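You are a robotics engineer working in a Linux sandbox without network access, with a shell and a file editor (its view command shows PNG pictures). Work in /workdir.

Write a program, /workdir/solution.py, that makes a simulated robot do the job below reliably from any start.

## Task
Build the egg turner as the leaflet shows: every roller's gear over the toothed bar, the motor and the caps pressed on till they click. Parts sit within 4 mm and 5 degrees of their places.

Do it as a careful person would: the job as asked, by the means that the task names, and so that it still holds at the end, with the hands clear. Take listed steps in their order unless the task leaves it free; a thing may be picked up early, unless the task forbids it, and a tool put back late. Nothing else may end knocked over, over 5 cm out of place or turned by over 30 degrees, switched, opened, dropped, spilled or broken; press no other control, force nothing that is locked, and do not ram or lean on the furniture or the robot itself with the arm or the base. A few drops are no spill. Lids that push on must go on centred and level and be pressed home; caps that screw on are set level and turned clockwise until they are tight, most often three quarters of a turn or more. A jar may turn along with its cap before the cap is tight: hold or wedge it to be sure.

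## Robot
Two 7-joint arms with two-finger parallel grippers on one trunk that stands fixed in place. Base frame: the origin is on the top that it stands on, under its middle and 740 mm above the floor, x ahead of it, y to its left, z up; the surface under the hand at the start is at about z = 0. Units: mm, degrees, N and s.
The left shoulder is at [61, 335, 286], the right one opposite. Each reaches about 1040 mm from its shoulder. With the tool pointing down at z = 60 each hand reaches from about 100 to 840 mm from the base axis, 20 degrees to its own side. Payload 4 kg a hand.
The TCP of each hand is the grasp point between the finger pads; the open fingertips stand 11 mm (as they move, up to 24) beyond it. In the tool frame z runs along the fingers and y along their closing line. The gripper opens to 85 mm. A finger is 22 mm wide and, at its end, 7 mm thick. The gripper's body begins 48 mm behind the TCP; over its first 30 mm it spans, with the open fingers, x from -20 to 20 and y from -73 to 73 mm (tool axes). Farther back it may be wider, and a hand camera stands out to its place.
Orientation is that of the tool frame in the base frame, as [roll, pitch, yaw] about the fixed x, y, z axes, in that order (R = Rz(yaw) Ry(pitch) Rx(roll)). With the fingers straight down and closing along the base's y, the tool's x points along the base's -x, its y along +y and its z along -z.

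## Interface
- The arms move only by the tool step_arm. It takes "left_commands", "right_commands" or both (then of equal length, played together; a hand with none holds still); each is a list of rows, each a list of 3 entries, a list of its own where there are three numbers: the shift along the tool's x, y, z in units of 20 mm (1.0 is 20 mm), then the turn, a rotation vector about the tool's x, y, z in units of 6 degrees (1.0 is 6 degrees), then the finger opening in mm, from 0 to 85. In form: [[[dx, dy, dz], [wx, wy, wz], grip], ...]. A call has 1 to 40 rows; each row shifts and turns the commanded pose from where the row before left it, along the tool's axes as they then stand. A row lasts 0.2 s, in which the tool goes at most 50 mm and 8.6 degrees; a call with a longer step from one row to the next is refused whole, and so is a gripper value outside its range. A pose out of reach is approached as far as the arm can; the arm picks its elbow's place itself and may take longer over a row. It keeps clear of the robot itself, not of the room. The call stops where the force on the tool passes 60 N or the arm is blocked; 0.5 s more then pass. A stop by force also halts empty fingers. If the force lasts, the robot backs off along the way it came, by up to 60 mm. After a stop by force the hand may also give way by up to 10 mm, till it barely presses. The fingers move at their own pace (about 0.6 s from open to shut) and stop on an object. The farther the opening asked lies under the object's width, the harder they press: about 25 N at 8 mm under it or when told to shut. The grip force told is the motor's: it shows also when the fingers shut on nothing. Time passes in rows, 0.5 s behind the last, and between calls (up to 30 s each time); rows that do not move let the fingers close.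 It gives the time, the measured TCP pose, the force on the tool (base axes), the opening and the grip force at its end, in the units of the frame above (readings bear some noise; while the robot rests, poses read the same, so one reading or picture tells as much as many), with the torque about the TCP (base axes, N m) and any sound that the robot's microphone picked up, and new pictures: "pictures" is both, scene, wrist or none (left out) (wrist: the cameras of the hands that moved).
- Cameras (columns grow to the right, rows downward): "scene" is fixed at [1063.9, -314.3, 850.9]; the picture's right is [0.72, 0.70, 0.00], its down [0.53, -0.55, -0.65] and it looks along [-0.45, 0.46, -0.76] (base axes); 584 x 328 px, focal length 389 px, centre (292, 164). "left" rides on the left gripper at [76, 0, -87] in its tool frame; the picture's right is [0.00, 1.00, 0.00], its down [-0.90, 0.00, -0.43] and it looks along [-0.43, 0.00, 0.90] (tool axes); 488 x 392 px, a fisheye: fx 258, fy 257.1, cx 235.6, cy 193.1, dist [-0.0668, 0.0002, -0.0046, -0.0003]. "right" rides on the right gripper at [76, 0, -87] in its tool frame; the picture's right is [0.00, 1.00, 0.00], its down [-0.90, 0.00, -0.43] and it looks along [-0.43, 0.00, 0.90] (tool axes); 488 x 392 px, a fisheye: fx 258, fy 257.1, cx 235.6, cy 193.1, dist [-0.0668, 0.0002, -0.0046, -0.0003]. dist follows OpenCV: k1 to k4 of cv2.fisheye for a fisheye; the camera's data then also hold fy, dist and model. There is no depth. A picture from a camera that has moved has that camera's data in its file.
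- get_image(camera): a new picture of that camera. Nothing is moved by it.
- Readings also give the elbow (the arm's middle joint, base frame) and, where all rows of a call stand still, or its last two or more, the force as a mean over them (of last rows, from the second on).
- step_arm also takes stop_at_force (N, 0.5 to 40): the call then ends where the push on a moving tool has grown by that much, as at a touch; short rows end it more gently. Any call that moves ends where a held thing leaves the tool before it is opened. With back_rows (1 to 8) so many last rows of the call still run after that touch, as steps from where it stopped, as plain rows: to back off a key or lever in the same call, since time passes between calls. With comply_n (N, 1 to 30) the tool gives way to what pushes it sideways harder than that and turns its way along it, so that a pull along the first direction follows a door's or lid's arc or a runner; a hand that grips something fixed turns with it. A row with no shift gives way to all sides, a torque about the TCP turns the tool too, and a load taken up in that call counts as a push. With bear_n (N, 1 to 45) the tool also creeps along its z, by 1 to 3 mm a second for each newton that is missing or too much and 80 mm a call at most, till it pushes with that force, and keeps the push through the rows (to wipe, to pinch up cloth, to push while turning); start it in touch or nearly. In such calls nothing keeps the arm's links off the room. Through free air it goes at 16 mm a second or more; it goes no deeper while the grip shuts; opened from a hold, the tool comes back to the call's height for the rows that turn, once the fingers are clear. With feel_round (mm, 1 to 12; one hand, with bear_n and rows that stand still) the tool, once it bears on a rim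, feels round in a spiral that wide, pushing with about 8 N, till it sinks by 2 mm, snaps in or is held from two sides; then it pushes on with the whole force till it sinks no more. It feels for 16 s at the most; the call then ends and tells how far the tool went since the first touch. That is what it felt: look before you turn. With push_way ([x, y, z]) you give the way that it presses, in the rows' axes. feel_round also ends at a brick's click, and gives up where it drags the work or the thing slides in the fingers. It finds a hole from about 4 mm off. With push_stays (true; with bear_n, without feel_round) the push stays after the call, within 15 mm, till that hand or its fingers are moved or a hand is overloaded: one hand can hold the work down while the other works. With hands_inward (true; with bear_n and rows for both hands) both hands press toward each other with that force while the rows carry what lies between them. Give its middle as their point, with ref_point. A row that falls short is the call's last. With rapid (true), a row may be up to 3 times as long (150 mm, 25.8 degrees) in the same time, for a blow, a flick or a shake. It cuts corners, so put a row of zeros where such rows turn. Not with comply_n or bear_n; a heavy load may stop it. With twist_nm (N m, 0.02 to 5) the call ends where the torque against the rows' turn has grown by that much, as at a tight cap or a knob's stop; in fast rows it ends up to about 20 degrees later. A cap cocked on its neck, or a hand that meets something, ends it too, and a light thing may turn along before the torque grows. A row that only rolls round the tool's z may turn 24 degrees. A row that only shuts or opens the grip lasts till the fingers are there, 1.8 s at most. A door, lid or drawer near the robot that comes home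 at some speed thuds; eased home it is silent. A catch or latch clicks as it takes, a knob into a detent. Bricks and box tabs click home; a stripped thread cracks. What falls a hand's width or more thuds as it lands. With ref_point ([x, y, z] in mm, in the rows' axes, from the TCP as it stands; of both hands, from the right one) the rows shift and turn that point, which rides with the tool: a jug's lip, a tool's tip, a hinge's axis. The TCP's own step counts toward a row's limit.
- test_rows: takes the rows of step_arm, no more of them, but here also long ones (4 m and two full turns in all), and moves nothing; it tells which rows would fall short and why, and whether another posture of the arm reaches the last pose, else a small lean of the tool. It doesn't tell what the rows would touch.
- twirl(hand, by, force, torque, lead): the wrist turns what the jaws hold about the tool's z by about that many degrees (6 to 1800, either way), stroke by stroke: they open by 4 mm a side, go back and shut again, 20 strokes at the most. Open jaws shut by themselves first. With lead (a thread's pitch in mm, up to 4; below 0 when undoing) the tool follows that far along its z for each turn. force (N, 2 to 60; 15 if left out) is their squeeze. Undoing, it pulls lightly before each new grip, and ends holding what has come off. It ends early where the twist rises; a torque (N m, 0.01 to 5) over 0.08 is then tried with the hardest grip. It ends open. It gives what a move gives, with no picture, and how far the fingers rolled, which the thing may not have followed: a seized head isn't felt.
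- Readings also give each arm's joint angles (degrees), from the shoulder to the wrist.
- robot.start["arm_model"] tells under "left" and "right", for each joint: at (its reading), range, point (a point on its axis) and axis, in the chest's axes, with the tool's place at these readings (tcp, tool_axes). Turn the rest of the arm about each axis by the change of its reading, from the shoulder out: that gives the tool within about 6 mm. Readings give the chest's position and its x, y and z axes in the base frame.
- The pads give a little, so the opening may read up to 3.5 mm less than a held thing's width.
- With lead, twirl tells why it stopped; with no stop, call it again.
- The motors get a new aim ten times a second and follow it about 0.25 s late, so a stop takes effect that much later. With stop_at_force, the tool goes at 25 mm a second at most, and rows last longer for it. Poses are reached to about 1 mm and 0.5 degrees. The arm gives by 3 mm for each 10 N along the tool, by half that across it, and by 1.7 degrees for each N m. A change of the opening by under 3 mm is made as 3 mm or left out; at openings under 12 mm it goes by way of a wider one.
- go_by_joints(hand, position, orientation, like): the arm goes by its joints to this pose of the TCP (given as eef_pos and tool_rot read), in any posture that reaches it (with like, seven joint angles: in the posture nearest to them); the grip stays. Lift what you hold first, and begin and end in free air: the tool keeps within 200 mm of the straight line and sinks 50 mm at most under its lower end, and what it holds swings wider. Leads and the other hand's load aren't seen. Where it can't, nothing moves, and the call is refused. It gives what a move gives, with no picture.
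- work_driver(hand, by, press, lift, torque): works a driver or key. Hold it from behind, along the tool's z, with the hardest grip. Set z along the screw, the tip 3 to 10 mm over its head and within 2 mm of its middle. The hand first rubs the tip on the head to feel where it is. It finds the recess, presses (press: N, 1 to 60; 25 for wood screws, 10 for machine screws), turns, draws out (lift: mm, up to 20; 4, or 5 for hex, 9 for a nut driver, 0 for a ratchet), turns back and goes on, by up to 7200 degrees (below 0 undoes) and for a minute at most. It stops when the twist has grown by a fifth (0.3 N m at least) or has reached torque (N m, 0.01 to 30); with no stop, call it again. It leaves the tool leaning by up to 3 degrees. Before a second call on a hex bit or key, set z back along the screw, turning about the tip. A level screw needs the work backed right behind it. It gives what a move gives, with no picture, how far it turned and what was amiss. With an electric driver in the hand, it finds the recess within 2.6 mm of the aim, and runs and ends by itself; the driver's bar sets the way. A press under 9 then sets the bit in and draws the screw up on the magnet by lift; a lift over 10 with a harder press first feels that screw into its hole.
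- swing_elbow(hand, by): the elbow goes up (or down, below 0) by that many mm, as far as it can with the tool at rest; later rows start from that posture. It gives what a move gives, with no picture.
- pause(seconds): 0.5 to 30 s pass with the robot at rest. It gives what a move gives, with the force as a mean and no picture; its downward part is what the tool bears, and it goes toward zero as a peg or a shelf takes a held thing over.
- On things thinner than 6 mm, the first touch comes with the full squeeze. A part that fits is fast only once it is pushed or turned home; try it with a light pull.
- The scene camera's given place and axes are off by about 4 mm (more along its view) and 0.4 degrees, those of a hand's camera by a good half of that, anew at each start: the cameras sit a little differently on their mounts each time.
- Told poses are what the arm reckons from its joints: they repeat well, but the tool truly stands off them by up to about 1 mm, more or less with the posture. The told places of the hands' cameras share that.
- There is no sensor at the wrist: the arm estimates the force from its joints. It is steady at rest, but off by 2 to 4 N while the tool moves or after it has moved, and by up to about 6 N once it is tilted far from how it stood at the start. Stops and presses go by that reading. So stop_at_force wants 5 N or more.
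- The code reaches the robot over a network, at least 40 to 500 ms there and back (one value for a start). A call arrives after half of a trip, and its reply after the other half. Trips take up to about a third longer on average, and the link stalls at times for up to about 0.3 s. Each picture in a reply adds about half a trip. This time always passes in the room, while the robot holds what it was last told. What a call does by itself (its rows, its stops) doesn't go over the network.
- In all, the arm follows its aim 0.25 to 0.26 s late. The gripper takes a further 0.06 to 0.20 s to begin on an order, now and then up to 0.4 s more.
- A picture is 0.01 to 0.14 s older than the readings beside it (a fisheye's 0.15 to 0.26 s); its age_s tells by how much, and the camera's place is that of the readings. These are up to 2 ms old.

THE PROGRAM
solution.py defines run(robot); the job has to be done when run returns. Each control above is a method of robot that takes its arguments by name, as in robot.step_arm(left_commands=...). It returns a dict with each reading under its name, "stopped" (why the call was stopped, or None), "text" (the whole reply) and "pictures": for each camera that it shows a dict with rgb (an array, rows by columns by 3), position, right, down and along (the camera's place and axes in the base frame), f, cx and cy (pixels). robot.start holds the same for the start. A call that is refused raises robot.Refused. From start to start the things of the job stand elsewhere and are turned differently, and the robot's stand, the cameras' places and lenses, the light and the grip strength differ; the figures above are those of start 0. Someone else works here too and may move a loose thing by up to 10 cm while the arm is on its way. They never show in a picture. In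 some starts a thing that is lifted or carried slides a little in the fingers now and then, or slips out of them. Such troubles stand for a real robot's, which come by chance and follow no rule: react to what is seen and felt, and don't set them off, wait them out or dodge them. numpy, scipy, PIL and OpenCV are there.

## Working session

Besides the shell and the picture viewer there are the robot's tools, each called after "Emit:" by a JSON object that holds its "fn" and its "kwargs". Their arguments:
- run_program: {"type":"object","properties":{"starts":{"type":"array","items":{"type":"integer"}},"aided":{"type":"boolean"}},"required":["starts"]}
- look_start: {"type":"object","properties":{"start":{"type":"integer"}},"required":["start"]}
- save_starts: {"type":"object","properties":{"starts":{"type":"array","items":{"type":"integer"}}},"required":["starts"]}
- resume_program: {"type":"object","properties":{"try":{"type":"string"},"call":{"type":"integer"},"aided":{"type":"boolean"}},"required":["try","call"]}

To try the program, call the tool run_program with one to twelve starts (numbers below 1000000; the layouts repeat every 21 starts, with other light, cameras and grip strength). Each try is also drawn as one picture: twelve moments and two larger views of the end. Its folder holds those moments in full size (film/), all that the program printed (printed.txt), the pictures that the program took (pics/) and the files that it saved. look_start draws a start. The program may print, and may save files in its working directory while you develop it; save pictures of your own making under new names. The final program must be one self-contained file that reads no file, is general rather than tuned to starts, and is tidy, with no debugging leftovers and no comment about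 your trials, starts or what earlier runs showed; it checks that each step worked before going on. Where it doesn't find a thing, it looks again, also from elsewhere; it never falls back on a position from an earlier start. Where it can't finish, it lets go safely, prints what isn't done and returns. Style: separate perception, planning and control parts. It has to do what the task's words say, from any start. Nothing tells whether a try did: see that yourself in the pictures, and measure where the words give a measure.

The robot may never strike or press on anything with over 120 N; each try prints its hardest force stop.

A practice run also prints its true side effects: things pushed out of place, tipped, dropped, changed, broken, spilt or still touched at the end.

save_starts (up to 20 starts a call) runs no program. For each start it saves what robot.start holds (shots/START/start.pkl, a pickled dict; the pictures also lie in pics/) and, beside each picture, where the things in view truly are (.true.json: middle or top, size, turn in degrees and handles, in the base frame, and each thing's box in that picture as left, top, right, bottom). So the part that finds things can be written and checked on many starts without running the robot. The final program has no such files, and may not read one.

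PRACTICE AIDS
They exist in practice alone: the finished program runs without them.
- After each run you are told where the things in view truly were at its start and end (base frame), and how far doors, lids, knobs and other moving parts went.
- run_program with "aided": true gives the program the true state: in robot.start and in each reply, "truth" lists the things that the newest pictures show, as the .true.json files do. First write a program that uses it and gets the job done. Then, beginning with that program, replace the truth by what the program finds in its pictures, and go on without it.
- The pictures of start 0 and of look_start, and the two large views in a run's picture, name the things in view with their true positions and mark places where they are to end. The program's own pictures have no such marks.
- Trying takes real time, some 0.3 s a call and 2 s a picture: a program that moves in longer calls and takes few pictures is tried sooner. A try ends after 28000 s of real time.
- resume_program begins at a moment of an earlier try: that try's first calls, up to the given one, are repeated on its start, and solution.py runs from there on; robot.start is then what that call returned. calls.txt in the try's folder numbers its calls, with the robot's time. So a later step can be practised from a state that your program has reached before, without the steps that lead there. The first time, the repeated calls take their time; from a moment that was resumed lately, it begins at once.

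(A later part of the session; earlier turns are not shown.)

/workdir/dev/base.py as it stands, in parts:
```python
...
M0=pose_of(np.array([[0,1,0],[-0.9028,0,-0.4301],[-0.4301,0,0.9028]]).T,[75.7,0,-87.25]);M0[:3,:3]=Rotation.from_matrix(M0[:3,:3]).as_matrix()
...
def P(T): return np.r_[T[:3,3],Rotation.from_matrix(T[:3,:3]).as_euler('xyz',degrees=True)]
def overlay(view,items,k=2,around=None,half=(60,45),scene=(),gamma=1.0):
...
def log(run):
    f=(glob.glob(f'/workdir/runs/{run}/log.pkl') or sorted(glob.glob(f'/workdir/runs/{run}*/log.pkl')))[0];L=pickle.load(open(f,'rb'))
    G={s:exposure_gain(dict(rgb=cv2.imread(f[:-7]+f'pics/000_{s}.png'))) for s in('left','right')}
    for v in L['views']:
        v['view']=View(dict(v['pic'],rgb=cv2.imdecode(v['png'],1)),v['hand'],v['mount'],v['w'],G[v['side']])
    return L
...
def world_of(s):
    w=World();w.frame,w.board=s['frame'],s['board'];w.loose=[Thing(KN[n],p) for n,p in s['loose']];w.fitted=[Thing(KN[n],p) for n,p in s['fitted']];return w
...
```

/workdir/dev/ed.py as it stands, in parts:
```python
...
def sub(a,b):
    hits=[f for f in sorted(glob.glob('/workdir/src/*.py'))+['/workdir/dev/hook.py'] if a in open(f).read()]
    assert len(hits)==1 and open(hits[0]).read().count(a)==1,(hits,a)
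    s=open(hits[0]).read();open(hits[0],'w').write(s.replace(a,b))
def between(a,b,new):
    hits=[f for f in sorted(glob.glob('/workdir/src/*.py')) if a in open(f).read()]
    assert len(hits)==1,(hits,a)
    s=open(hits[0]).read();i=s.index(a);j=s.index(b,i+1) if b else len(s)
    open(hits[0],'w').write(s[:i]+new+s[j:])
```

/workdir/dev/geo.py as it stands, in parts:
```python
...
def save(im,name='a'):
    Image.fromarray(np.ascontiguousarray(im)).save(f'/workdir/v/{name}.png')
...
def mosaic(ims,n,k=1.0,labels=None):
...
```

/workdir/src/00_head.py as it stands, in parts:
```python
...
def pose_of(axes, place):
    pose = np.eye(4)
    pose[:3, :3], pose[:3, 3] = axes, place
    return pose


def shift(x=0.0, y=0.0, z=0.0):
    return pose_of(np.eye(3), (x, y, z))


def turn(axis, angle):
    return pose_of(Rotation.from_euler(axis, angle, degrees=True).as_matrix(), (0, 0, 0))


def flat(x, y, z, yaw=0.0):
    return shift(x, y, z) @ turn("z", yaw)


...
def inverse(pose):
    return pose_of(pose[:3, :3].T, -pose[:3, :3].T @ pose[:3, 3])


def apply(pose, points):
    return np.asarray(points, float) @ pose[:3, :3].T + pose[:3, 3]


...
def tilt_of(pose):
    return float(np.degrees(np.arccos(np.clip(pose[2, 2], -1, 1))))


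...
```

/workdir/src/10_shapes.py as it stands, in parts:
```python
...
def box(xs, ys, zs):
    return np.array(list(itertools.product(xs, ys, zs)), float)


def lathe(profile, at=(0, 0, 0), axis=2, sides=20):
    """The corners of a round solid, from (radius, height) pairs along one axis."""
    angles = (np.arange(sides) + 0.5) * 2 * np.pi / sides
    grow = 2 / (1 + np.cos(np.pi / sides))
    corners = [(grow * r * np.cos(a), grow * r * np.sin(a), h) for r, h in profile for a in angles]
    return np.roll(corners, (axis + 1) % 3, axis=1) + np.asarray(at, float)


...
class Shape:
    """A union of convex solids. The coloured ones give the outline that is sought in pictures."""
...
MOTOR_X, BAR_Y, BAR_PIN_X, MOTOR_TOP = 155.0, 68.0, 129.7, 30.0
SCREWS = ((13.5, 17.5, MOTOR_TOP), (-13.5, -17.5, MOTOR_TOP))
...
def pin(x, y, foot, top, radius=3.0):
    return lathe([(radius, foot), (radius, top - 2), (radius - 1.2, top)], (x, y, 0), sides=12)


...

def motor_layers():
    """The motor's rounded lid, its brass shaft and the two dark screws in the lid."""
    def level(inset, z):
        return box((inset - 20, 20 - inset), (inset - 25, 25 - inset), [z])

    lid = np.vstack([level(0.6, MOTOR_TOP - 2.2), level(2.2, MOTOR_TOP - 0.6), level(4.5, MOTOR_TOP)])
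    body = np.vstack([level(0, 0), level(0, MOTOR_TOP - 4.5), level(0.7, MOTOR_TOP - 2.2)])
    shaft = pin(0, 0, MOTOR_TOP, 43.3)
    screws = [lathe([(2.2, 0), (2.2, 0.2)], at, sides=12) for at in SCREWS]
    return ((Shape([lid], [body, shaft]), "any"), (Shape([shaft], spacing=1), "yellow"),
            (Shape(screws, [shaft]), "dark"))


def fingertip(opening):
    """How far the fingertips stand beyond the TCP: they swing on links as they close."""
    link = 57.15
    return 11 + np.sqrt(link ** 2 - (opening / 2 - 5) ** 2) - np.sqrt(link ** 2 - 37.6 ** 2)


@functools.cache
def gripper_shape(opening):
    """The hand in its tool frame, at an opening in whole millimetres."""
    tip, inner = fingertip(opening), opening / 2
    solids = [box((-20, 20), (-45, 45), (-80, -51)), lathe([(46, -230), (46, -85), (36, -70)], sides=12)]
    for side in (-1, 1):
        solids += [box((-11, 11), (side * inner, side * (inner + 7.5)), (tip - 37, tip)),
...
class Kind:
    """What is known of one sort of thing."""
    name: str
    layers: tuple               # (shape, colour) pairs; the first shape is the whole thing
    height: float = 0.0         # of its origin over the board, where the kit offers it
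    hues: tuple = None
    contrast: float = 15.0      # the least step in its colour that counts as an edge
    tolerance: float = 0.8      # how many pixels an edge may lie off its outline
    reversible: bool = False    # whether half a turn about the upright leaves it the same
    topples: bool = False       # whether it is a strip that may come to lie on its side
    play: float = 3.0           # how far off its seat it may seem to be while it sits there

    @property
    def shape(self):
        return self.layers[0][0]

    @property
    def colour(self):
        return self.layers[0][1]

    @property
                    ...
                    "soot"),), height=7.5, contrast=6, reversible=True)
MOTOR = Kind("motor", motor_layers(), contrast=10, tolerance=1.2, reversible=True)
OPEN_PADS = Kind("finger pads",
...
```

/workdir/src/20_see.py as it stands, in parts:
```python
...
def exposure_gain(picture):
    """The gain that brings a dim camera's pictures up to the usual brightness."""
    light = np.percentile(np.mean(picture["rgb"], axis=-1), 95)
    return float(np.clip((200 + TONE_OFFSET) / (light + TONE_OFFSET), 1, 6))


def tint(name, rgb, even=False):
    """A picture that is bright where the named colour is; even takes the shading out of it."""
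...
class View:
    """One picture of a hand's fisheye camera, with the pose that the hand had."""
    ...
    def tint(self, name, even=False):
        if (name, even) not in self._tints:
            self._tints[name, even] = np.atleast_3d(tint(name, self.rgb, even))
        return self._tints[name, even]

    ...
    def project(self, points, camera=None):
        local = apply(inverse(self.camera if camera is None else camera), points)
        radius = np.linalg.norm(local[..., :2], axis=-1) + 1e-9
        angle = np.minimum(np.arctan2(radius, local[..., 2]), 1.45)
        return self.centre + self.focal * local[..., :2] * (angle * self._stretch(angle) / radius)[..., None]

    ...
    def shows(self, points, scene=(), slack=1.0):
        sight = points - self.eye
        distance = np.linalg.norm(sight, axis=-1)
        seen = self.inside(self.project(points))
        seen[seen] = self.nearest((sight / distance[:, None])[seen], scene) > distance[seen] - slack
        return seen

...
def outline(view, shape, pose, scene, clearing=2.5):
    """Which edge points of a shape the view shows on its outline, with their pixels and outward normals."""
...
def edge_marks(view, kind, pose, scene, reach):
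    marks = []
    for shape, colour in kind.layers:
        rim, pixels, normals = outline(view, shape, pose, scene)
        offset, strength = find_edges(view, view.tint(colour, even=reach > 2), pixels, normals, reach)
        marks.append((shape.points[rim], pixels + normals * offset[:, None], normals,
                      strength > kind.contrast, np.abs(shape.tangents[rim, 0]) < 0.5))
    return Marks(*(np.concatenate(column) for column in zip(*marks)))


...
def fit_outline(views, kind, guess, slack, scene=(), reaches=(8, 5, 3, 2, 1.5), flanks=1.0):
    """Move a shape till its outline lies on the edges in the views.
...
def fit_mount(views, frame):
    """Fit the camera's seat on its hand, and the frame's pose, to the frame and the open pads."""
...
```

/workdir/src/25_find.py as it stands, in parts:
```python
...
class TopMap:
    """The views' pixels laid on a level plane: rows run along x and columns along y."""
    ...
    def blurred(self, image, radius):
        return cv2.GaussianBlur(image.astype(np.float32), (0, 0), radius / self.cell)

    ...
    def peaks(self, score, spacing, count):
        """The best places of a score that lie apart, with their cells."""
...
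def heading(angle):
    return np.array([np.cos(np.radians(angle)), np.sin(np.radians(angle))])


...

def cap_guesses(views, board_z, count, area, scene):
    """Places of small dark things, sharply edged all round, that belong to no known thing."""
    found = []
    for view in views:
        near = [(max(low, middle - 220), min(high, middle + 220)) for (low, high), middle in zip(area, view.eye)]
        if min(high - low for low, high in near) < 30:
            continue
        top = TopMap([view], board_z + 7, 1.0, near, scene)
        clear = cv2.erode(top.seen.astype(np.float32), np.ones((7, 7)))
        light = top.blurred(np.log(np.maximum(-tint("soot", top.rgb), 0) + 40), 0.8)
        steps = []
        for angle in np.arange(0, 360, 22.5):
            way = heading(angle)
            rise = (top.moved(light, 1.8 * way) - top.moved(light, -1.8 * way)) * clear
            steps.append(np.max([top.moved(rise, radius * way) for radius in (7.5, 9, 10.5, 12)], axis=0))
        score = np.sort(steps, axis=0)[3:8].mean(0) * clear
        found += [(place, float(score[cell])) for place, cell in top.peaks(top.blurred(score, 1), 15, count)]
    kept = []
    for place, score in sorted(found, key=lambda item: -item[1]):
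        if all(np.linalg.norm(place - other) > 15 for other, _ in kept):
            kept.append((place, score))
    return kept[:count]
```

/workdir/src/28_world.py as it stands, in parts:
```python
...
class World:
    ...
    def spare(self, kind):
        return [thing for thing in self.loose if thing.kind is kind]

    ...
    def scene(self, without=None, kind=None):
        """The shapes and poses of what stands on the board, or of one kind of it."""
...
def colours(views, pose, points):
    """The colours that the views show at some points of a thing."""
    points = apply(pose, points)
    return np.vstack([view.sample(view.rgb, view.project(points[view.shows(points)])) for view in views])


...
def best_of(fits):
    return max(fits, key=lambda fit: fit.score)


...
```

View /workdir/v/a.png

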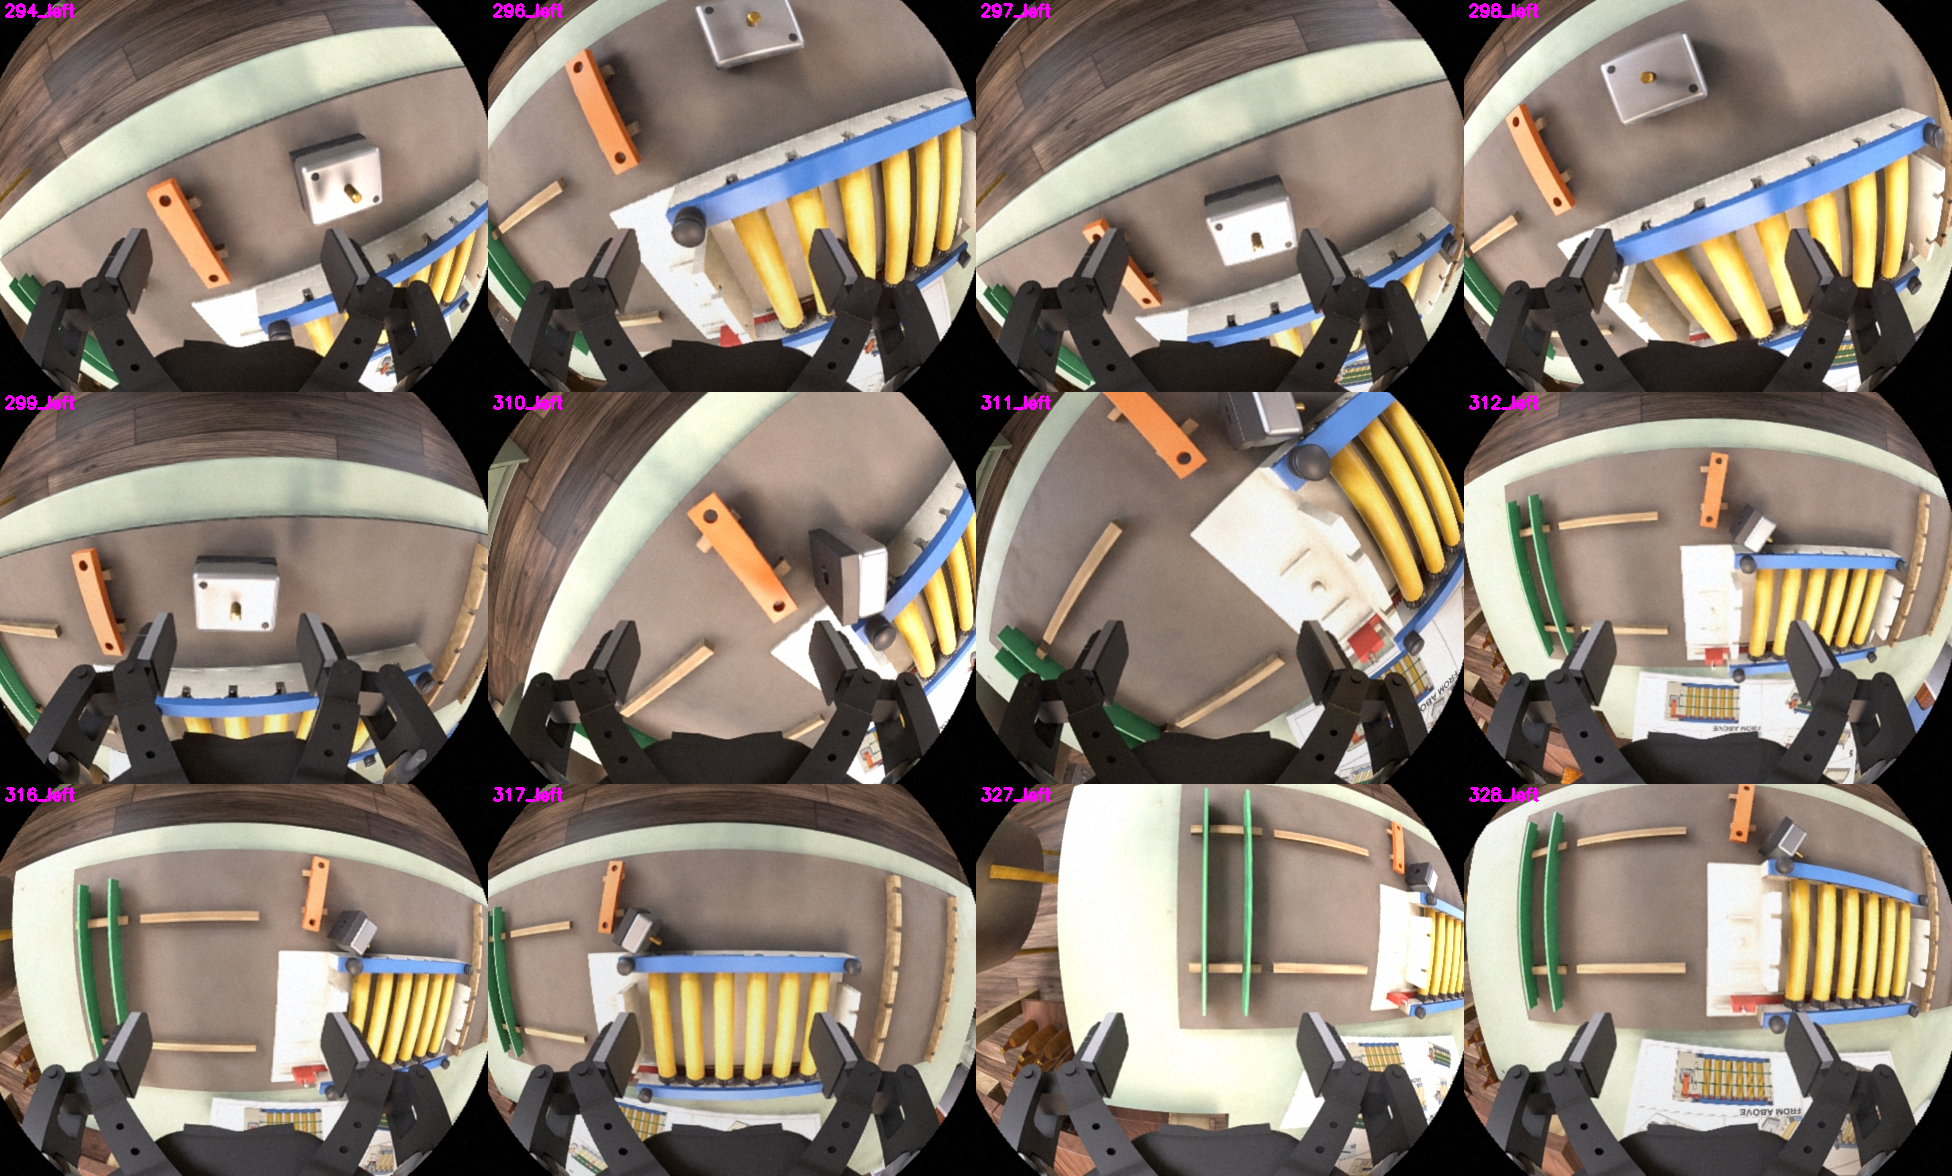

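```bash
cd /workdir/dev; cat > t.py <<'E'
from base import *
import json
L=log('030_start831');V=L['views']
vs=[V[i]['view'] for i in (131,132,133)]
pickle.dump(None,open('/tmp/x','wb'))
def layers(h):
    def level(inset, z): return box((inset - 20, 20 - inset), (inset - 25, 25 - inset), [z])
    can=np.vstack([level(0,h),level(0,25.5),level(0.6,27.8),level(2.2,29.4),level(4.5,30)])
    base=box((-20,20),(-25,25),(0,h));shaft=pin(0,0,30,43.3)
    return ((Shape([can,base],[shaft],spacing=2),'any'),(Shape([shaft],[can,base],spacing=1),'yellow'))
K=Kind('m',layers(12),contrast=10,tolerance=1.2)
best=[]
for yaw in range(150,215,10):
  for dx in (-10,0,10):
   for dy in (-10,0,10):
    g=flat(705+dx,165+dy,9.2+20,yaw)@turn('y',90)@shift(z=-15)
    best.append(fit_outline(vs,K,g,(1,8,8,10,.01,.01),()))
f=best_of(best);print(P(f.pose),f.support,f.seen)
ims=[overlay(v,[(s,f.pose) for s,_ in K.layers],k=5,around=apply(f.pose,(0,0,15)),half=(65,55)) for v in vs]
ims+=[overlay(v,[],k=5,around=apply(f.pose,(0,0,15)),half=(65,55)) for v in vs]
save(mosaic(ims,3))
for z in np.arange(4,30,1.):
    print(z,[np.round(colours([v],f.pose,[(-20,y,z) for y in (-10,0,10)]).mean(0)) for v in vs[1:]])
E
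python t.py
```

```text
[ 703.73  153.07   29.59   35.75   90.   -140.17] 0.22082018927444794 317
4.0 [array([80., 69., 67.], dtype=float32), array([106.,  89.,  85.], dtype=float32)]
5.0 [array([79., 69., 67.], dtype=float32), array([107.,  89.,  85.], dtype=float32)]
6.0 [array([80., 68., 67.], dtype=float32), array([107.,  90.,  86.], dtype=float32)]
7.0 [array([80., 69., 67.], dtype=float32), array([107.,  90.,  85.], dtype=float32)]
8.0 [array([81., 69., 67.], dtype=float32), array([105.,  88.,  84.], dtype=float32)]
9.0 [array([80., 69., 67.], dtype=float32), array([105.,  88.,  84.], dtype=float32)]
10.0 [array([79., 68., 66.], dtype=float32), array([115.,  98.,  94.], dtype=float32)]
11.0 [array([99., 87., 84.], dtype=float32), array([132., 116., 111.], dtype=float32)]
12.0 [array([136., 123., 119.], dtype=float32), array([148., 131., 126.], dtype=float32)]
13.0 [array([150., 135., 131.], dtype=float32), array([163., 143., 137.], dtype=float32)]
14.0 [array([148., 130., 125.], dtype=float32), array([173., 151., 145.], dtype=float32)]
15.0 [array([149., 130., 123.], dtype=float32), array([178., 155., 148.], dtype=float32)]
16.0 [array([147., 127., 121.], dtype=float32), array([179., 156., 149.], dtype=float32)]
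17.0 [array([144., 124., 118.], dtype=float32), array([181., 157., 151.], dtype=float32)]
18.0 [array([139., 120., 114.], dtype=float32), array([182., 159., 152.], dtype=float32)]
19.0 [array([138., 118., 112.], dtype=float32), array([183., 158., 151.], dtype=float32)]
20.0 [array([137., 117., 111.], dtype=float32), array([182., 158., 151.], dtype=float32)]
21.0 [array([136., 117., 111.], dtype=float32), array([182., 158., 150.], dtype=float32)]
22.0 [array([135., 115., 110.], dtype=float32), array([182., 159., 151.], dtype=float32)]
23.0 [array([135., 116., 110.], dtype=float32), array([185., 162., 154.], dtype=float32)]
24.0 [array([134., 115., 109.], dtype=float32), array([188., 165., 157.], dtype=float32)]
25.0 [array([136., 116., 110.], dtype=float32), array([188., 166., 157.], dtype=float32)]
26.0 [array([136., 115., 109.], dtype=float32), array([181., 158., 150.], dtype=float32)]
27.0 [array([129., 110., 104.], dtype=float32), array([165., 142., 133.], dtype=float32)]
28.0 [array([128., 109., 102.], dtype=float32), array([146., 123., 113.], dtype=float32)]
29.0 [array([128., 107.,  98.], dtype=float32), array([131., 107.,  97.], dtype=float32)]
```

View /workdir/v/a.png

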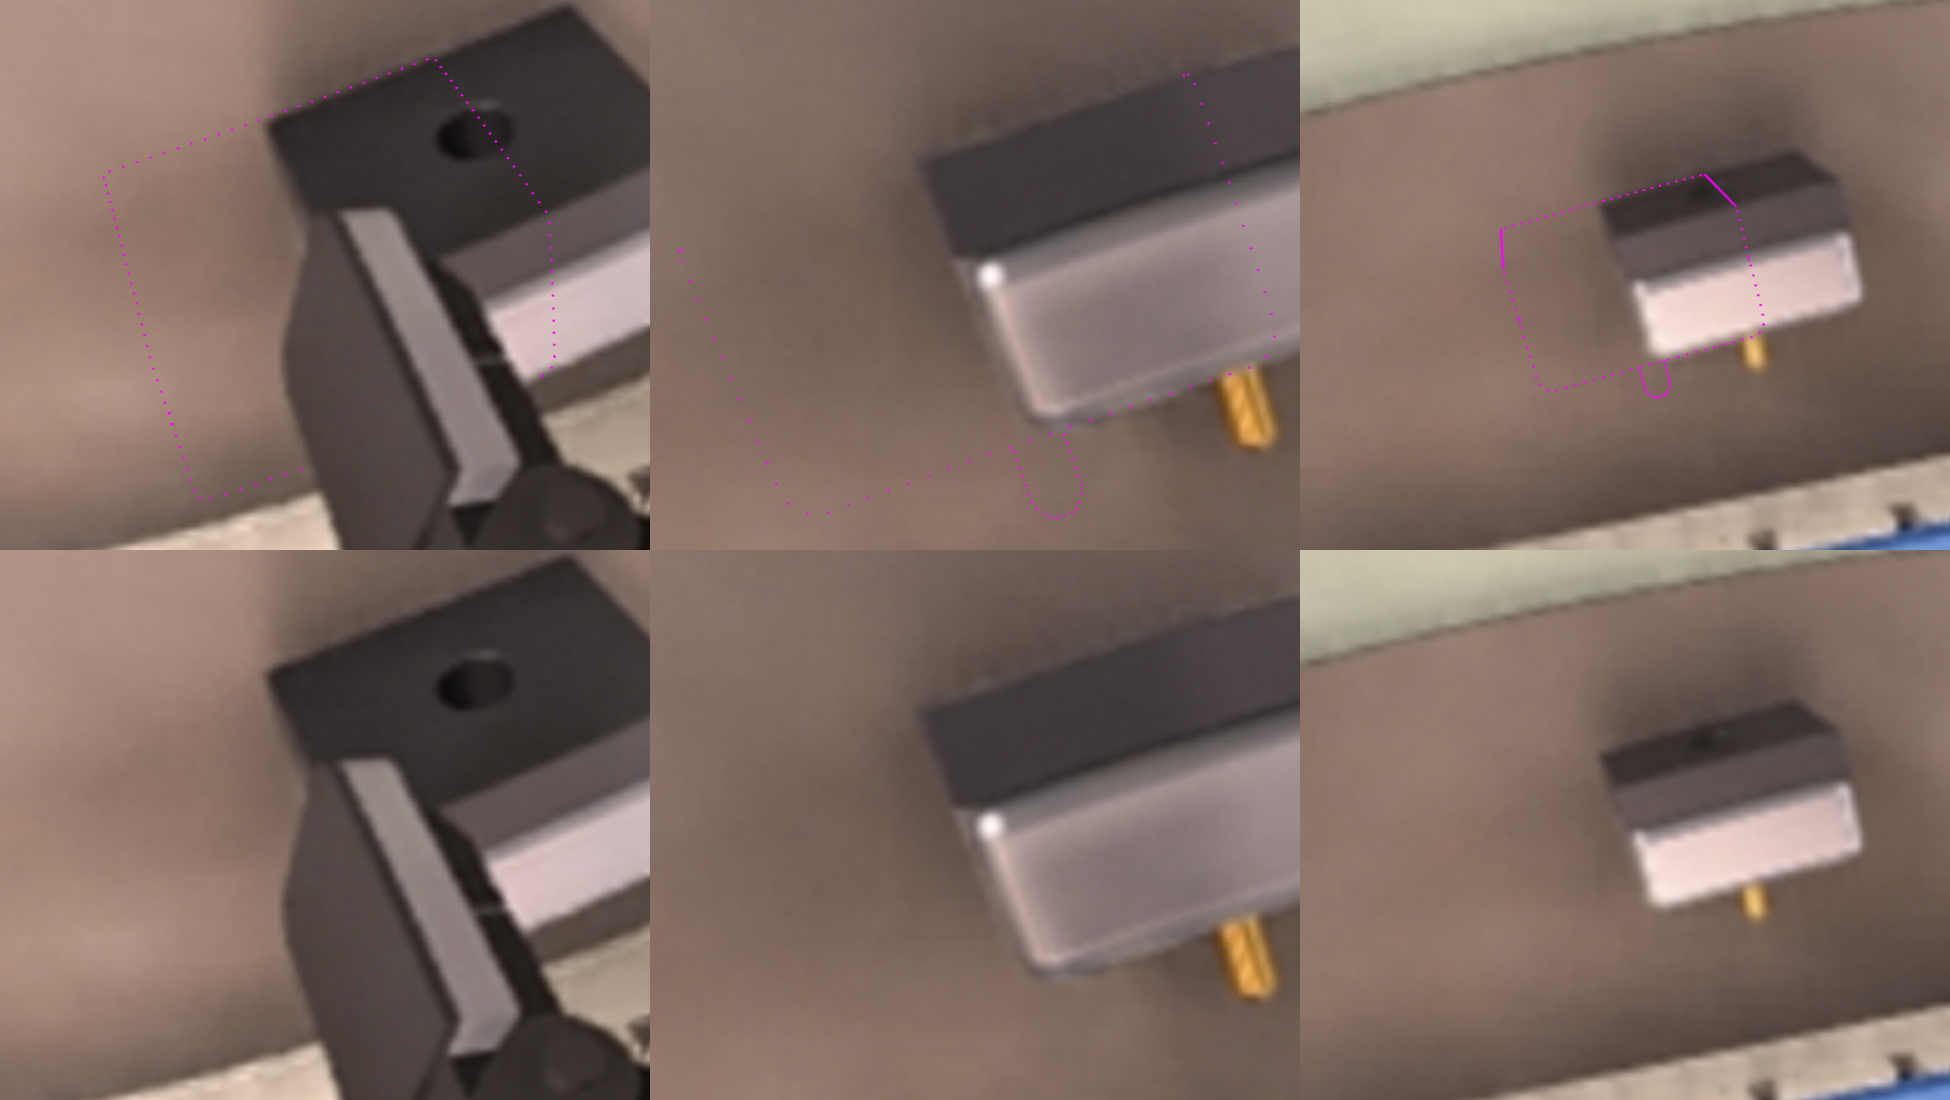

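```bash
cd /workdir; cat dev/ed.py; cat dev/hook.py; diff -rq src src_bak6 && echo same
```

```text
import glob
def sub(a,b):
    hits=[f for f in sorted(glob.glob('/workdir/src/*.py'))+['/workdir/dev/hook.py'] if a in open(f).read()]
    assert len(hits)==1 and open(hits[0]).read().count(a)==1,(hits,a)
    s=open(hits[0]).read();open(hits[0],'w').write(s.replace(a,b))
def between(a,b,new):
    hits=[f for f in sorted(glob.glob('/workdir/src/*.py')) if a in open(f).read()]
    assert len(hits)==1,(hits,a)
    s=open(hits[0]).read();i=s.index(a);j=s.index(b,i+1) if b else len(s)
    open(hits[0],'w').write(s[:i]+new+s[j:])


# ---- dev logging ----
import pickle as _pk, traceback as _tb, time as _tm, sys as _sys, io as _io
_LOG=dict(views=[],calls=[],truth=[],events=[])
_view=Arm.view;_read=Arm._read;_run=run;_J=[None]
def _state():
    j=_J[0]
    if j is None: return None
    w=j.world
    return dict(frame=w.frame,board=w.board,loose=[(t.kind.name,t.pose) for t in w.loose],fitted=[(t.kind.name,t.pose) for t in w.fitted],held=j.held and j.held.kind.name,hold=j.hold)
def _v(s):
    v=_view(s);p=s.reply['pictures'][s.side];f=_sys._getframe(2);who=[]
    while f and len(who)<3:
        if not f.f_code.co_name.startswith('<'): who.append(f.f_code.co_name)
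        f=f.f_back
    _LOG['views'].append(dict(side=s.side,hand=s.pose,mount=s.mount,w=s.opening,pic={k:x for k,x in p.items() if k!='rgb'},png=cv2.imencode('.png',np.asarray(p['rgb']))[1],who=who,state=_state(),call=len(_LOG['calls']),truth=s.reply.get('truth')))
    return v
def _r(s,r):
    _read(s,r)
    if r is not s.robot.start: _LOG['calls'].append(dict(side=s.side,t=r['time'],pose=s.pose,aim=getattr(s,'_goal',None),w=s.opening,f=s.force,q=s.joints,stopped=r['stopped'],text=r['text'],who=_sys._getframe(3).f_code.co_name+'<'+_sys._getframe(4).f_code.co_name))
_mv=Arm.move
def _m(s,*way,**k):
    s._goal=way[-1] if way else s.pose
    return _mv(s,*way,**k)
Arm.move=_m;Arm.view=_v;Arm._read=_r
_init=Job.__init__
def _i(s,robot): _init(s,robot);_J[0]=s
Job.__init__=_i
def _wrap(name):
    f=getattr(Job,name)
    def g(s,*a,**k):
        m=a[0] if a else None
        d='%s %s cost %.1f %s'%(m.side,m.thing.kind.name,m.grasp.cost,np.round(m.thing.pose[:3,3])) if isinstance(m,Move) else ''
        print('[c%d v%d t%.0f] %s %s'%(len(_LOG['calls']),len(_LOG['views']),_LOG['calls'][-1]['t'] if _LOG['calls'] else 0,name,d))
        return f(s,*a,**k)
    setattr(Job,name,g)
for _n in ('pick','set_down','hand_over','survey','recover'):
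    if hasattr(Job,_n): _wrap(_n)
def note(*a):
    print('  '+' '.join('%.2f/%.2f/%d'%(x.support,x.ends,x.seen) if isinstance(x,Fit) else '%.1f'%x if isinstance(x,float) else str(x) for x in a))
def run(robot):
    np.set_printoptions(precision=1,suppress=True,linewidth=170);t=_tm.process_time()
    try: _run(robot)
    except Exception: _tb.print_exc(file=_sys.stdout)
    _LOG['end']=_state();_pk.dump(_LOG,open('log.pkl','wb'));print('cpu %.0f'%(_tm.process_time()-t));print(' '*2000)
same
```

```bash
cd /workdir; ls runs/031_start606/pics | grep png | head -20 | tr '\n' ' '; echo; grep -n "DROP\|motor" runs/030_start815/printed.txt | tail -20; for r in runs/0{2,3}*_start*; do if grep -q "DROP motor" $r/printed.txt 2>/dev/null && [ -f $r/log.pkl ]; then echo -n "$(basename $r) "; fi; done
```

```text
000_left.png 000_right.png 000_scene.png 007_right.png 008_right.png 010_right.png 011_right.png 013_right.png 014_right.png 018_left.png 019_left.png 020_left.png 022_left.png 023_left.png 025_left.png 027_left.png 029_left.png 030_left.png 036_left.png 038_left.png 
2:  DROP toothed bar row 2 [456. 369. 140.]
20:  DROP roller row 4 [509. -36. 140.]
29:  DROP roller row 3 [473. -50. 140.]
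59:  DROP keeper strip row 6 [538. 286. 140.]
75:  DROP cap row 6 [659. 182.  90.]
91:  DROP cap row 1 [681.   6. 103.]
102:[c348 v139 t971] pick left motor cost 0.0 [717. 235.  10.]
103:  DROP motor row 6 [531. 306. 112.]
106:Trouble: a motor isn't where it was.
109:Trouble: no motor is in sight.
112:Trouble: no motor is in sight.
115:Trouble: no motor is in sight.
118:Trouble: no motor is in sight.
121:Trouble: no motor is in sight.
124:[c407 v169 t1342] pick left motor cost 0.0 [611. 312.  14.]
126:  down motor [ 0.4 -0.2  4.4] [0.6 0.2 0.3] True
130:  DROP drive arm row 1 [635. 302. 140.]
141:  DROP lane divider row 9 [542. 247. 140.]
020_start105 020_start108 020_start111 020_start2005 020_start2029 020_start2057 021_start105 021_start108 021_start2005 021_start2029 022_start301 022_start304 022_start307 022_start310 022_start313 022_start316 030_start811 030_start815 030_start819 030_start823 030_start827 030_start831 
```

```bash
cd /workdir/dev; cat > e.py <<'E'
from ed import *
between('def motor_layers():','def fingertip(','''def motor_layers():
    """The motor's rounded lid, its brass shaft and the two dark screws in the lid."""
    def level(inset, z):
        return box((inset - 20, 20 - inset), (inset - 25, 25 - inset), [z])

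    lid = np.vstack([level(0.6, MOTOR_TOP - 2.2), level(2.2, MOTOR_TOP - 0.6), level(4.5, MOTOR_TOP)])
    body = np.vstack([level(0, 0), level(0, MOTOR_TOP - 4.5), level(0.7, MOTOR_TOP - 2.2)])
    shaft = pin(0, 0, MOTOR_TOP, 43.3)
    screws = [lathe([(2.2, 0), (2.2, 0.2)], at, sides=12) for at in SCREWS]
    return ((Shape([lid], [body, shaft]), "any"), (Shape([shaft], spacing=1), "yellow"),
            (Shape(screws, [shaft]), "dark"))


def toppled_motor_layers():
    """The motor's dark foot, its rounded can and its brass shaft."""
    ways = box(*[(-1, 0, 1)] * 3)
    ways = ways / np.maximum(np.linalg.norm(ways, axis=1, keepdims=True), 1)
    can = np.vstack([corner + 4 * ways for corner in box((-16, 16), (-21, 21), (12, MOTOR_TOP - 4))])
    foot, shaft = box((-20, 20), (-25, 25), (0, 11.5)), pin(0, 0, MOTOR_TOP, 43.3)
    can[:, 2] = np.maximum(can[:, 2], 11.5)
    return ((Shape([foot], [can, shaft]), "dark"), (Shape([can], [foot, shaft], 3), "any"),
            (Shape([shaft], [foot, can], 1.5), "yellow"))


''')
sub('''    play: float = 3.0           # how far off its seat it may seem to be while it sits there
''','''    play: float = 3.0           # how far off its seat it may seem to be while it sits there
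    toppled_layers: tuple = ()  # what to seek instead once it is far from upright
''')
sub('''MOTOR = Kind("motor", motor_layers(), contrast=10, tolerance=1.2, reversible=True)''',
'''MOTOR = Kind("motor", motor_layers(), contrast=10, tolerance=1.2, reversible=True,
             toppled_layers=toppled_motor_layers())''')
sub('''    for shape, colour in kind.layers:
        rim''','''    for shape, colour in kind.toppled_layers if kind.toppled_layers and tilt_of(pose) > 25 else kind.layers:
        rim''')
sub('''def cap_guesses(''','''def edge_fields(view, colour, slack):
    """For twelve ways across an edge: how surely the colour falls off that way within slack pixels of each pixel."""
    image = cv2.GaussianBlur(view.tint(colour), (0, 0), 0.8)
    slopes = [np.atleast_3d(cv2.Sobel(image, cv2.CV_32F, *order)) for order in ((1, 0), (0, 1))]
    disc = cv2.getStructuringElement(cv2.MORPH_ELLIPSE, (2 * round(slack) + 1,) * 2)
    fields = []
    for way in heading(np.arange(0, 360, 30)).T:
        fall, aslant = (-a * slopes[0] - b * slopes[1] for a, b in (way, (way[1], -way[0])))
        fall = ((np.abs(fall) if colour == "any" else fall) - 1.5 * np.abs(aslant)).max(-1)
        field = cv2.dilate(np.clip(fall / 40, 0, 1).astype(np.float32), disc)
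        fields.append(cv2.GaussianBlur(field, (0, 0), max(slack / 2, 0.5)))
    return np.array(fields)


def tumbled_poses(views, place, count):
    """The motor's poses near a place, in any attitude, whose outlines meet the most edges."""
    poses = [flat(*place, yaw) @ turn(axis, tilt) @ shift(z=-MOTOR_TOP / 2)
             for axis in "xy" for tilt in range(30, 151, 30) for yaw in range(0, 360, 20)]
    shifts = box(range(-28, 29, 4), range(-28, 29, 4), (-5, 5, 15, 30))
    scores = np.zeros((len(poses), len(shifts)))
    for view in views:
        offsets = view.project(place + shifts) - view.project(place)
        for shape, colour in MOTOR.toppled_layers:
            fields = edge_fields(view, colour, 3 * view.focal[0] / np.linalg.norm(place - view.eye))
            for score, pose in zip(scores, poses):
                _, pixels, normals = outline(view, shape, pose, ())
                ways = np.round(np.arctan2(normals[:, 1], normals[:, 0]) * 6 / np.pi).astype(int)
                met = np.clip(np.round(pixels + offsets[:, None]), 0, np.array(fields.shape[:0:-1]) - 1).astype(int)
                score += (fields[ways, met[..., 1], met[..., 0]] - 0.4).sum(1)
    return [shift(*shifts[scores[k].argmax()]) @ poses[k] for k in np.argsort(-scores.max(1))[:count]]


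def tumbled_guesses(views, board_z, count, area, scene):
    """Poses in which the motor may lie at the darkest places that belong to no known thing."""
    top = TopMap(views, board_z + 20, 2.0, area, scene)
    soot = tint("soot", top.rgb)
    dark = np.maximum(soot - np.median(soot[top.seen]), 0) * top.seen if top.seen.any() else top.seen
    for place, _ in top.peaks(top.blurred(dark, 8), 50, count):
        near = sorted(views, key=lambda view: (not view.shows(place[None])[0], np.linalg.norm(view.eye - place)))
        yield tumbled_poses(near[:3], place, 6)


def cap_guesses(''')
E
python e.py
cat > mcases.py <<'E'
from base import *
import json
def pics_run(run,names,cal,side='left'):
    "views from an unaided run's pictures"
    def raw(n):
        j=json.load(open(f'/workdir/runs/{run}/pics/{n}.json'));j['rgb']=cv2.imread(f'/workdir/runs/{run}/pics/{n}.png')[...,::-1].copy();return j
    def cam(j): return pose_of(Rotation.from_matrix(np.transpose([j[k] for k in ('right','down','along')])).as_matrix(),j['position'])
    g=exposure_gain(raw('000_'+side))
    mk=lambda n:View(raw(n),cam(raw(n))@inverse(M0),M0,85,g)
    cv=[mk(n) for n in cal];m,F=fit_mount(cv,flat(531,150,10.2,90))
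    out={}
    for n in names: out[n]=mk(n);out[n].mount=m
    return out,F
def cases():
    out=[]
    for r in '020_start105 020_start108 020_start111 020_start2005 020_start2029 020_start2057 021_start105 021_start108 021_start2005 021_start2029 022_start301 022_start304 022_start307 022_start310 022_start313 022_start316 030_start811 030_start815 030_start823 030_start827 030_start831'.split():
        t=open(f'/workdir/runs/{r}/printed.txt').read().split('\n');k=[i for i,l in enumerate(t) if 'DROP motor' in l][0]
        i=int([l for l in t[k:] if l.startswith('[c')][0].split()[1][1:]);L=log(r);V=L['views']
        j=i
        while j<i+3 and V[j]['who'][0]=='examine': j+=1
        if j>i: out.append((r+' ex',[v['view'] for v in V[i:j]],V[i]['state']))
        n=0
        while j+4<=len(V) and all(v['who'][0]=='look_over' for v in V[j:j+4]) and n<3:
            out.append((r+' su%d'%n,[v['view'] for v in V[j:j+4]],V[i]['state']));j+=4;n+=1
    st=dict(out[-1][2])
    W,F=pics_run('031_start606',['310_left','311_left','312_left','316_left','317_left','327_left','328_left','332_left','333_left'],['020_left','022_left','023_left','025_left'])
    st['frame']=F;st['loose']=[(n,p) for n,p in st['loose'] if n!='motor']+[('motor',flat(655,315,10))]
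    out.append(('606 ex',[W[n] for n in('310_left','311_left','312_left')],st))
    for k,ns in enumerate((('316_left','317_left'),('327_left','328_left'),('332_left','333_left'))): out.append(('606 su%d'%k,[W[n] for n in ns],st))
    return out
def pack(v): return dict(rgb=v.rgb.astype(np.float16),focal=v.focal,centre=v.centre,dist=v.dist,hand=v.hand,mount=v.mount,w=[w for w in range(86) if gripper_shape(w) is v.gripper][0])
def unpack(d): return View(dict(rgb=d['rgb'],f=d['focal'][0],fy=d['focal'][1],cx=d['centre'][0],cy=d['centre'][1],dist=d['dist']),d['hand'],d['mount'],d['w'],1.0)
def load(): return [(n,[unpack(d) for d in vs],s) for n,vs,s in pickle.load(open('/workdir/dev/mcases.pkl','rb'))]
if __name__=='__main__':
    C=cases();pickle.dump([(n,[pack(v) for v in vs],s) for n,vs,s in C],open('mcases.pkl','wb'));print([(n,len(v)) for n,v,s in C]);print(P(C[-1][2]['frame']))
E
time python mcases.py
```

```text
[('020_start105 ex', 3), ('020_start108 ex', 3), ('020_start108 su0', 4), ('020_start108 su1', 4), ('020_start108 su2', 4), ('020_start111 ex', 3), ('020_start111 su0', 4), ('020_start111 su1', 4), ('020_start111 su2', 4), ('020_start2005 ex', 3), ('020_start2029 ex', 3), ('020_start2029 su0', 4), ('020_start2029 su1', 4), ('020_start2029 su2', 4), ('020_start2057 ex', 2), ('021_start105 ex', 3), ('021_start108 ex', 3), ('021_start108 su0', 4), ('021_start108 su1', 4), ('021_start108 su2', 4), ('021_start2005 ex', 2), ('021_start2029 ex', 2), ('022_start301 ex', 3), ('022_start304 ex', 3), ('022_start307 ex', 3), ('022_start310 ex', 3), ('022_start313 ex', 3), ('022_start316 ex', 3), ('030_start811 ex', 3), ('030_start815 ex', 3), ('030_start815 su0', 4), ('030_start815 su1', 4), ('030_start815 su2', 4), ('030_start823 ex', 2), ('030_start827 ex', 3), ('030_start831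 ex', 3), ('030_start831 su0', 4), ('030_start831 su1', 4), ('030_start831 su2', 4), ('606 ex', 3), ('606 su0', 2), ('606 su1', 2), ('606 su2', 2)]
[529.82 149.87  10.5    0.04   0.09  89.78]
real	0m25.580s
user	0m24.111s
sys	0m2.291s
```

```bash
cd /workdir/dev; cat > t.py <<'E'
from mcases import *
C=load();ims=[];lab=[]
sel=sys.argv[1:]
for n,vs,st in C:
    if sel and not any(s in n for s in sel): continue
    w=world_of(st);m=w.spare(MOTOR)[0] if w.spare(MOTOR) else None
    area=w.area(m.pose[:3,3],150) if 'ex' in n and m else w.area()
    t=time.time();sc=w.scene(m);res=[]
    for g in tumbled_guesses(vs,w.level,2,area,sc):
        eye=g[0][:3,3];near=[v for v in vs if np.linalg.norm((v.eye-eye)[:2])<0.9*v.eye[2]] or vs
        fs=[fit_outline(near,MOTOR,p,(6,6,6,12,12,12),sc,(6,4,3,2,1.5)) for p in g]
        f=best_of(fs);res.append((f,fs.index(f) if 0 else [round(x.support,2) for x in fs]))
    print(n,'%.1fs'%(time.time()-t),[(np.round(f.pose[:3,3]).tolist(),round(tilt_of(f.pose)),round(f.support,2),f.seen,s) for f,s in res])
    f=best_of([r[0] for r in res]);c=apply(f.pose,(0,0,15))
    v=min(vs,key=lambda v:(not v.shows(c[None])[0],np.linalg.norm(v.eye-c)))
    ims.append(overlay(v,[(s,f.pose) for s,_ in MOTOR.toppled_layers],k=2,around=c,half=(70,60)));lab.append(n[-12:])
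save(mosaic(ims,6,labels=lab))
E
time python t.py 831 606 815
```

```text
030_start815 ex 10.5s [([682.0, 276.0, 20.0], 70, 0.28, 155, [0.29, 0.28, 0.26, 0.27, 0.23, 0.21]), ([625.0, 302.0, 34.0], 123, 0.34, 170, [0.27, 0.2, 0.34, 0.18, 0.16, 0.18])]
030_start815 su0 8.9s [([787.0, 408.0, 36.0], 148, 0.53, 176, [0.29, 0.29, 0.29, 0.53, 0.26, 0.5]), ([767.0, 491.0, 43.0], 30, 0.35, 124, [0.24, 0.32, 0.25, 0.34, 0.21, 0.35])]
030_start815 su1 9.9s [([623.0, 556.0, 40.0], 173, 0.58, 153, [0.58, 0.21, 0.58, 0.58, 0.26, 0.5]), ([534.0, 552.0, 38.0], 163, 0.82, 55, [0.82, 0.62, 0.58, 0.24, 0.17, 0.22])]
030_start815 su2 10.3s [([763.0, 556.0, 67.0], 102, 0.56, 119, [0.25, 0.17, 0.35, 0.4, 0.41, 0.56]), ([782.0, -23.0, 43.0], 145, 0.58, 157, [0.15, 0.58, 0.39, 0.37, 0.36, 0.25])]
030_start831 ex 11.3s [([706.0, 130.0, 30.0], 90, 0.82, 253, [0.82, 0.31, 0.56, 0.33, 0.45, 0.82]), ([698.0, 282.0, 4.0], 83, 0.4, 205, [0.4, 0.11, 0.19, 0.3, 0.18, 0.14])]
030_start831 su0 10.0s [([786.0, 409.0, 38.0], 165, 0.47, 111, [0.33, 0.37, 0.46, 0.32, 0.47, 0.29]), ([781.0, 194.0, 47.0], 157, 0.56, 174, [0.51, 0.17, 0.38, 0.49, 0.56, 0.51])]
030_start831 su1 9.3s [([600.0, 555.0, 44.0], 164, 0.65, 142, [0.53, 0.61, 0.65, 0.17, 0.17, 0.4]), ([533.0, 556.0, 37.0], 178, 0.77, 83, [0.47, 0.62, 0.43, 0.41, 0.27, 0.77])]
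030_start831 su2 10.4s [([626.0, 556.0, 43.0], 163, 0.67, 174, [0.56, 0.37, 0.26, 0.32, 0.67, 0.35]), ([779.0, 283.0, 48.0], 140, 0.55, 273, [0.55, 0.48, 0.54, 0.55, 0.34, 0.43])]
606 ex 8.2s [([768.0, 205.0, 52.0], 79, 0.45, 118, [0.22, 0.45, 0.22, 0.0, 0.0, 0.29]), ([655.0, 272.0, 34.0], 89, 0.66, 321, [0.66, 0.41, 0.37, 0.24, 0.19, 0.19])]
606 su0 7.4s [([651.0, 271.0, 26.0], 95, 0.53, 186, [0.53, 0.47, 0.4, 0.31, 0.46, 0.43]), ([809.0, 203.0, 55.0], 57, 0.8, 56, [0.72, 0.51, 0.51, 0.29, 0.39, 0.8])]
606 su1 7.1s [([656.0, 270.0, 29.0], 88, 0.95, 86, [0.95, 0.94, 0.29, 0.37, 0.42, 0.82]), ([688.0, 553.0, 39.0], 177, 0.71, 92, [0.69, 0.47, 0.49, 0.7, 0.71, 0.66])]
606 su2 7.7s [([785.0, 513.0, 35.0], 141, 0.51, 170, [0.52, 0.45, 0.44, 0.51, 0.51, 0.31]), ([787.0, 442.0, 32.0], 125, 0.61, 200, [0.52, 0.46, 0.58, 0.61, 0.58, 0.49])]
real	1m52.430s
user	2m1.504s
sys	0m0.256s
```

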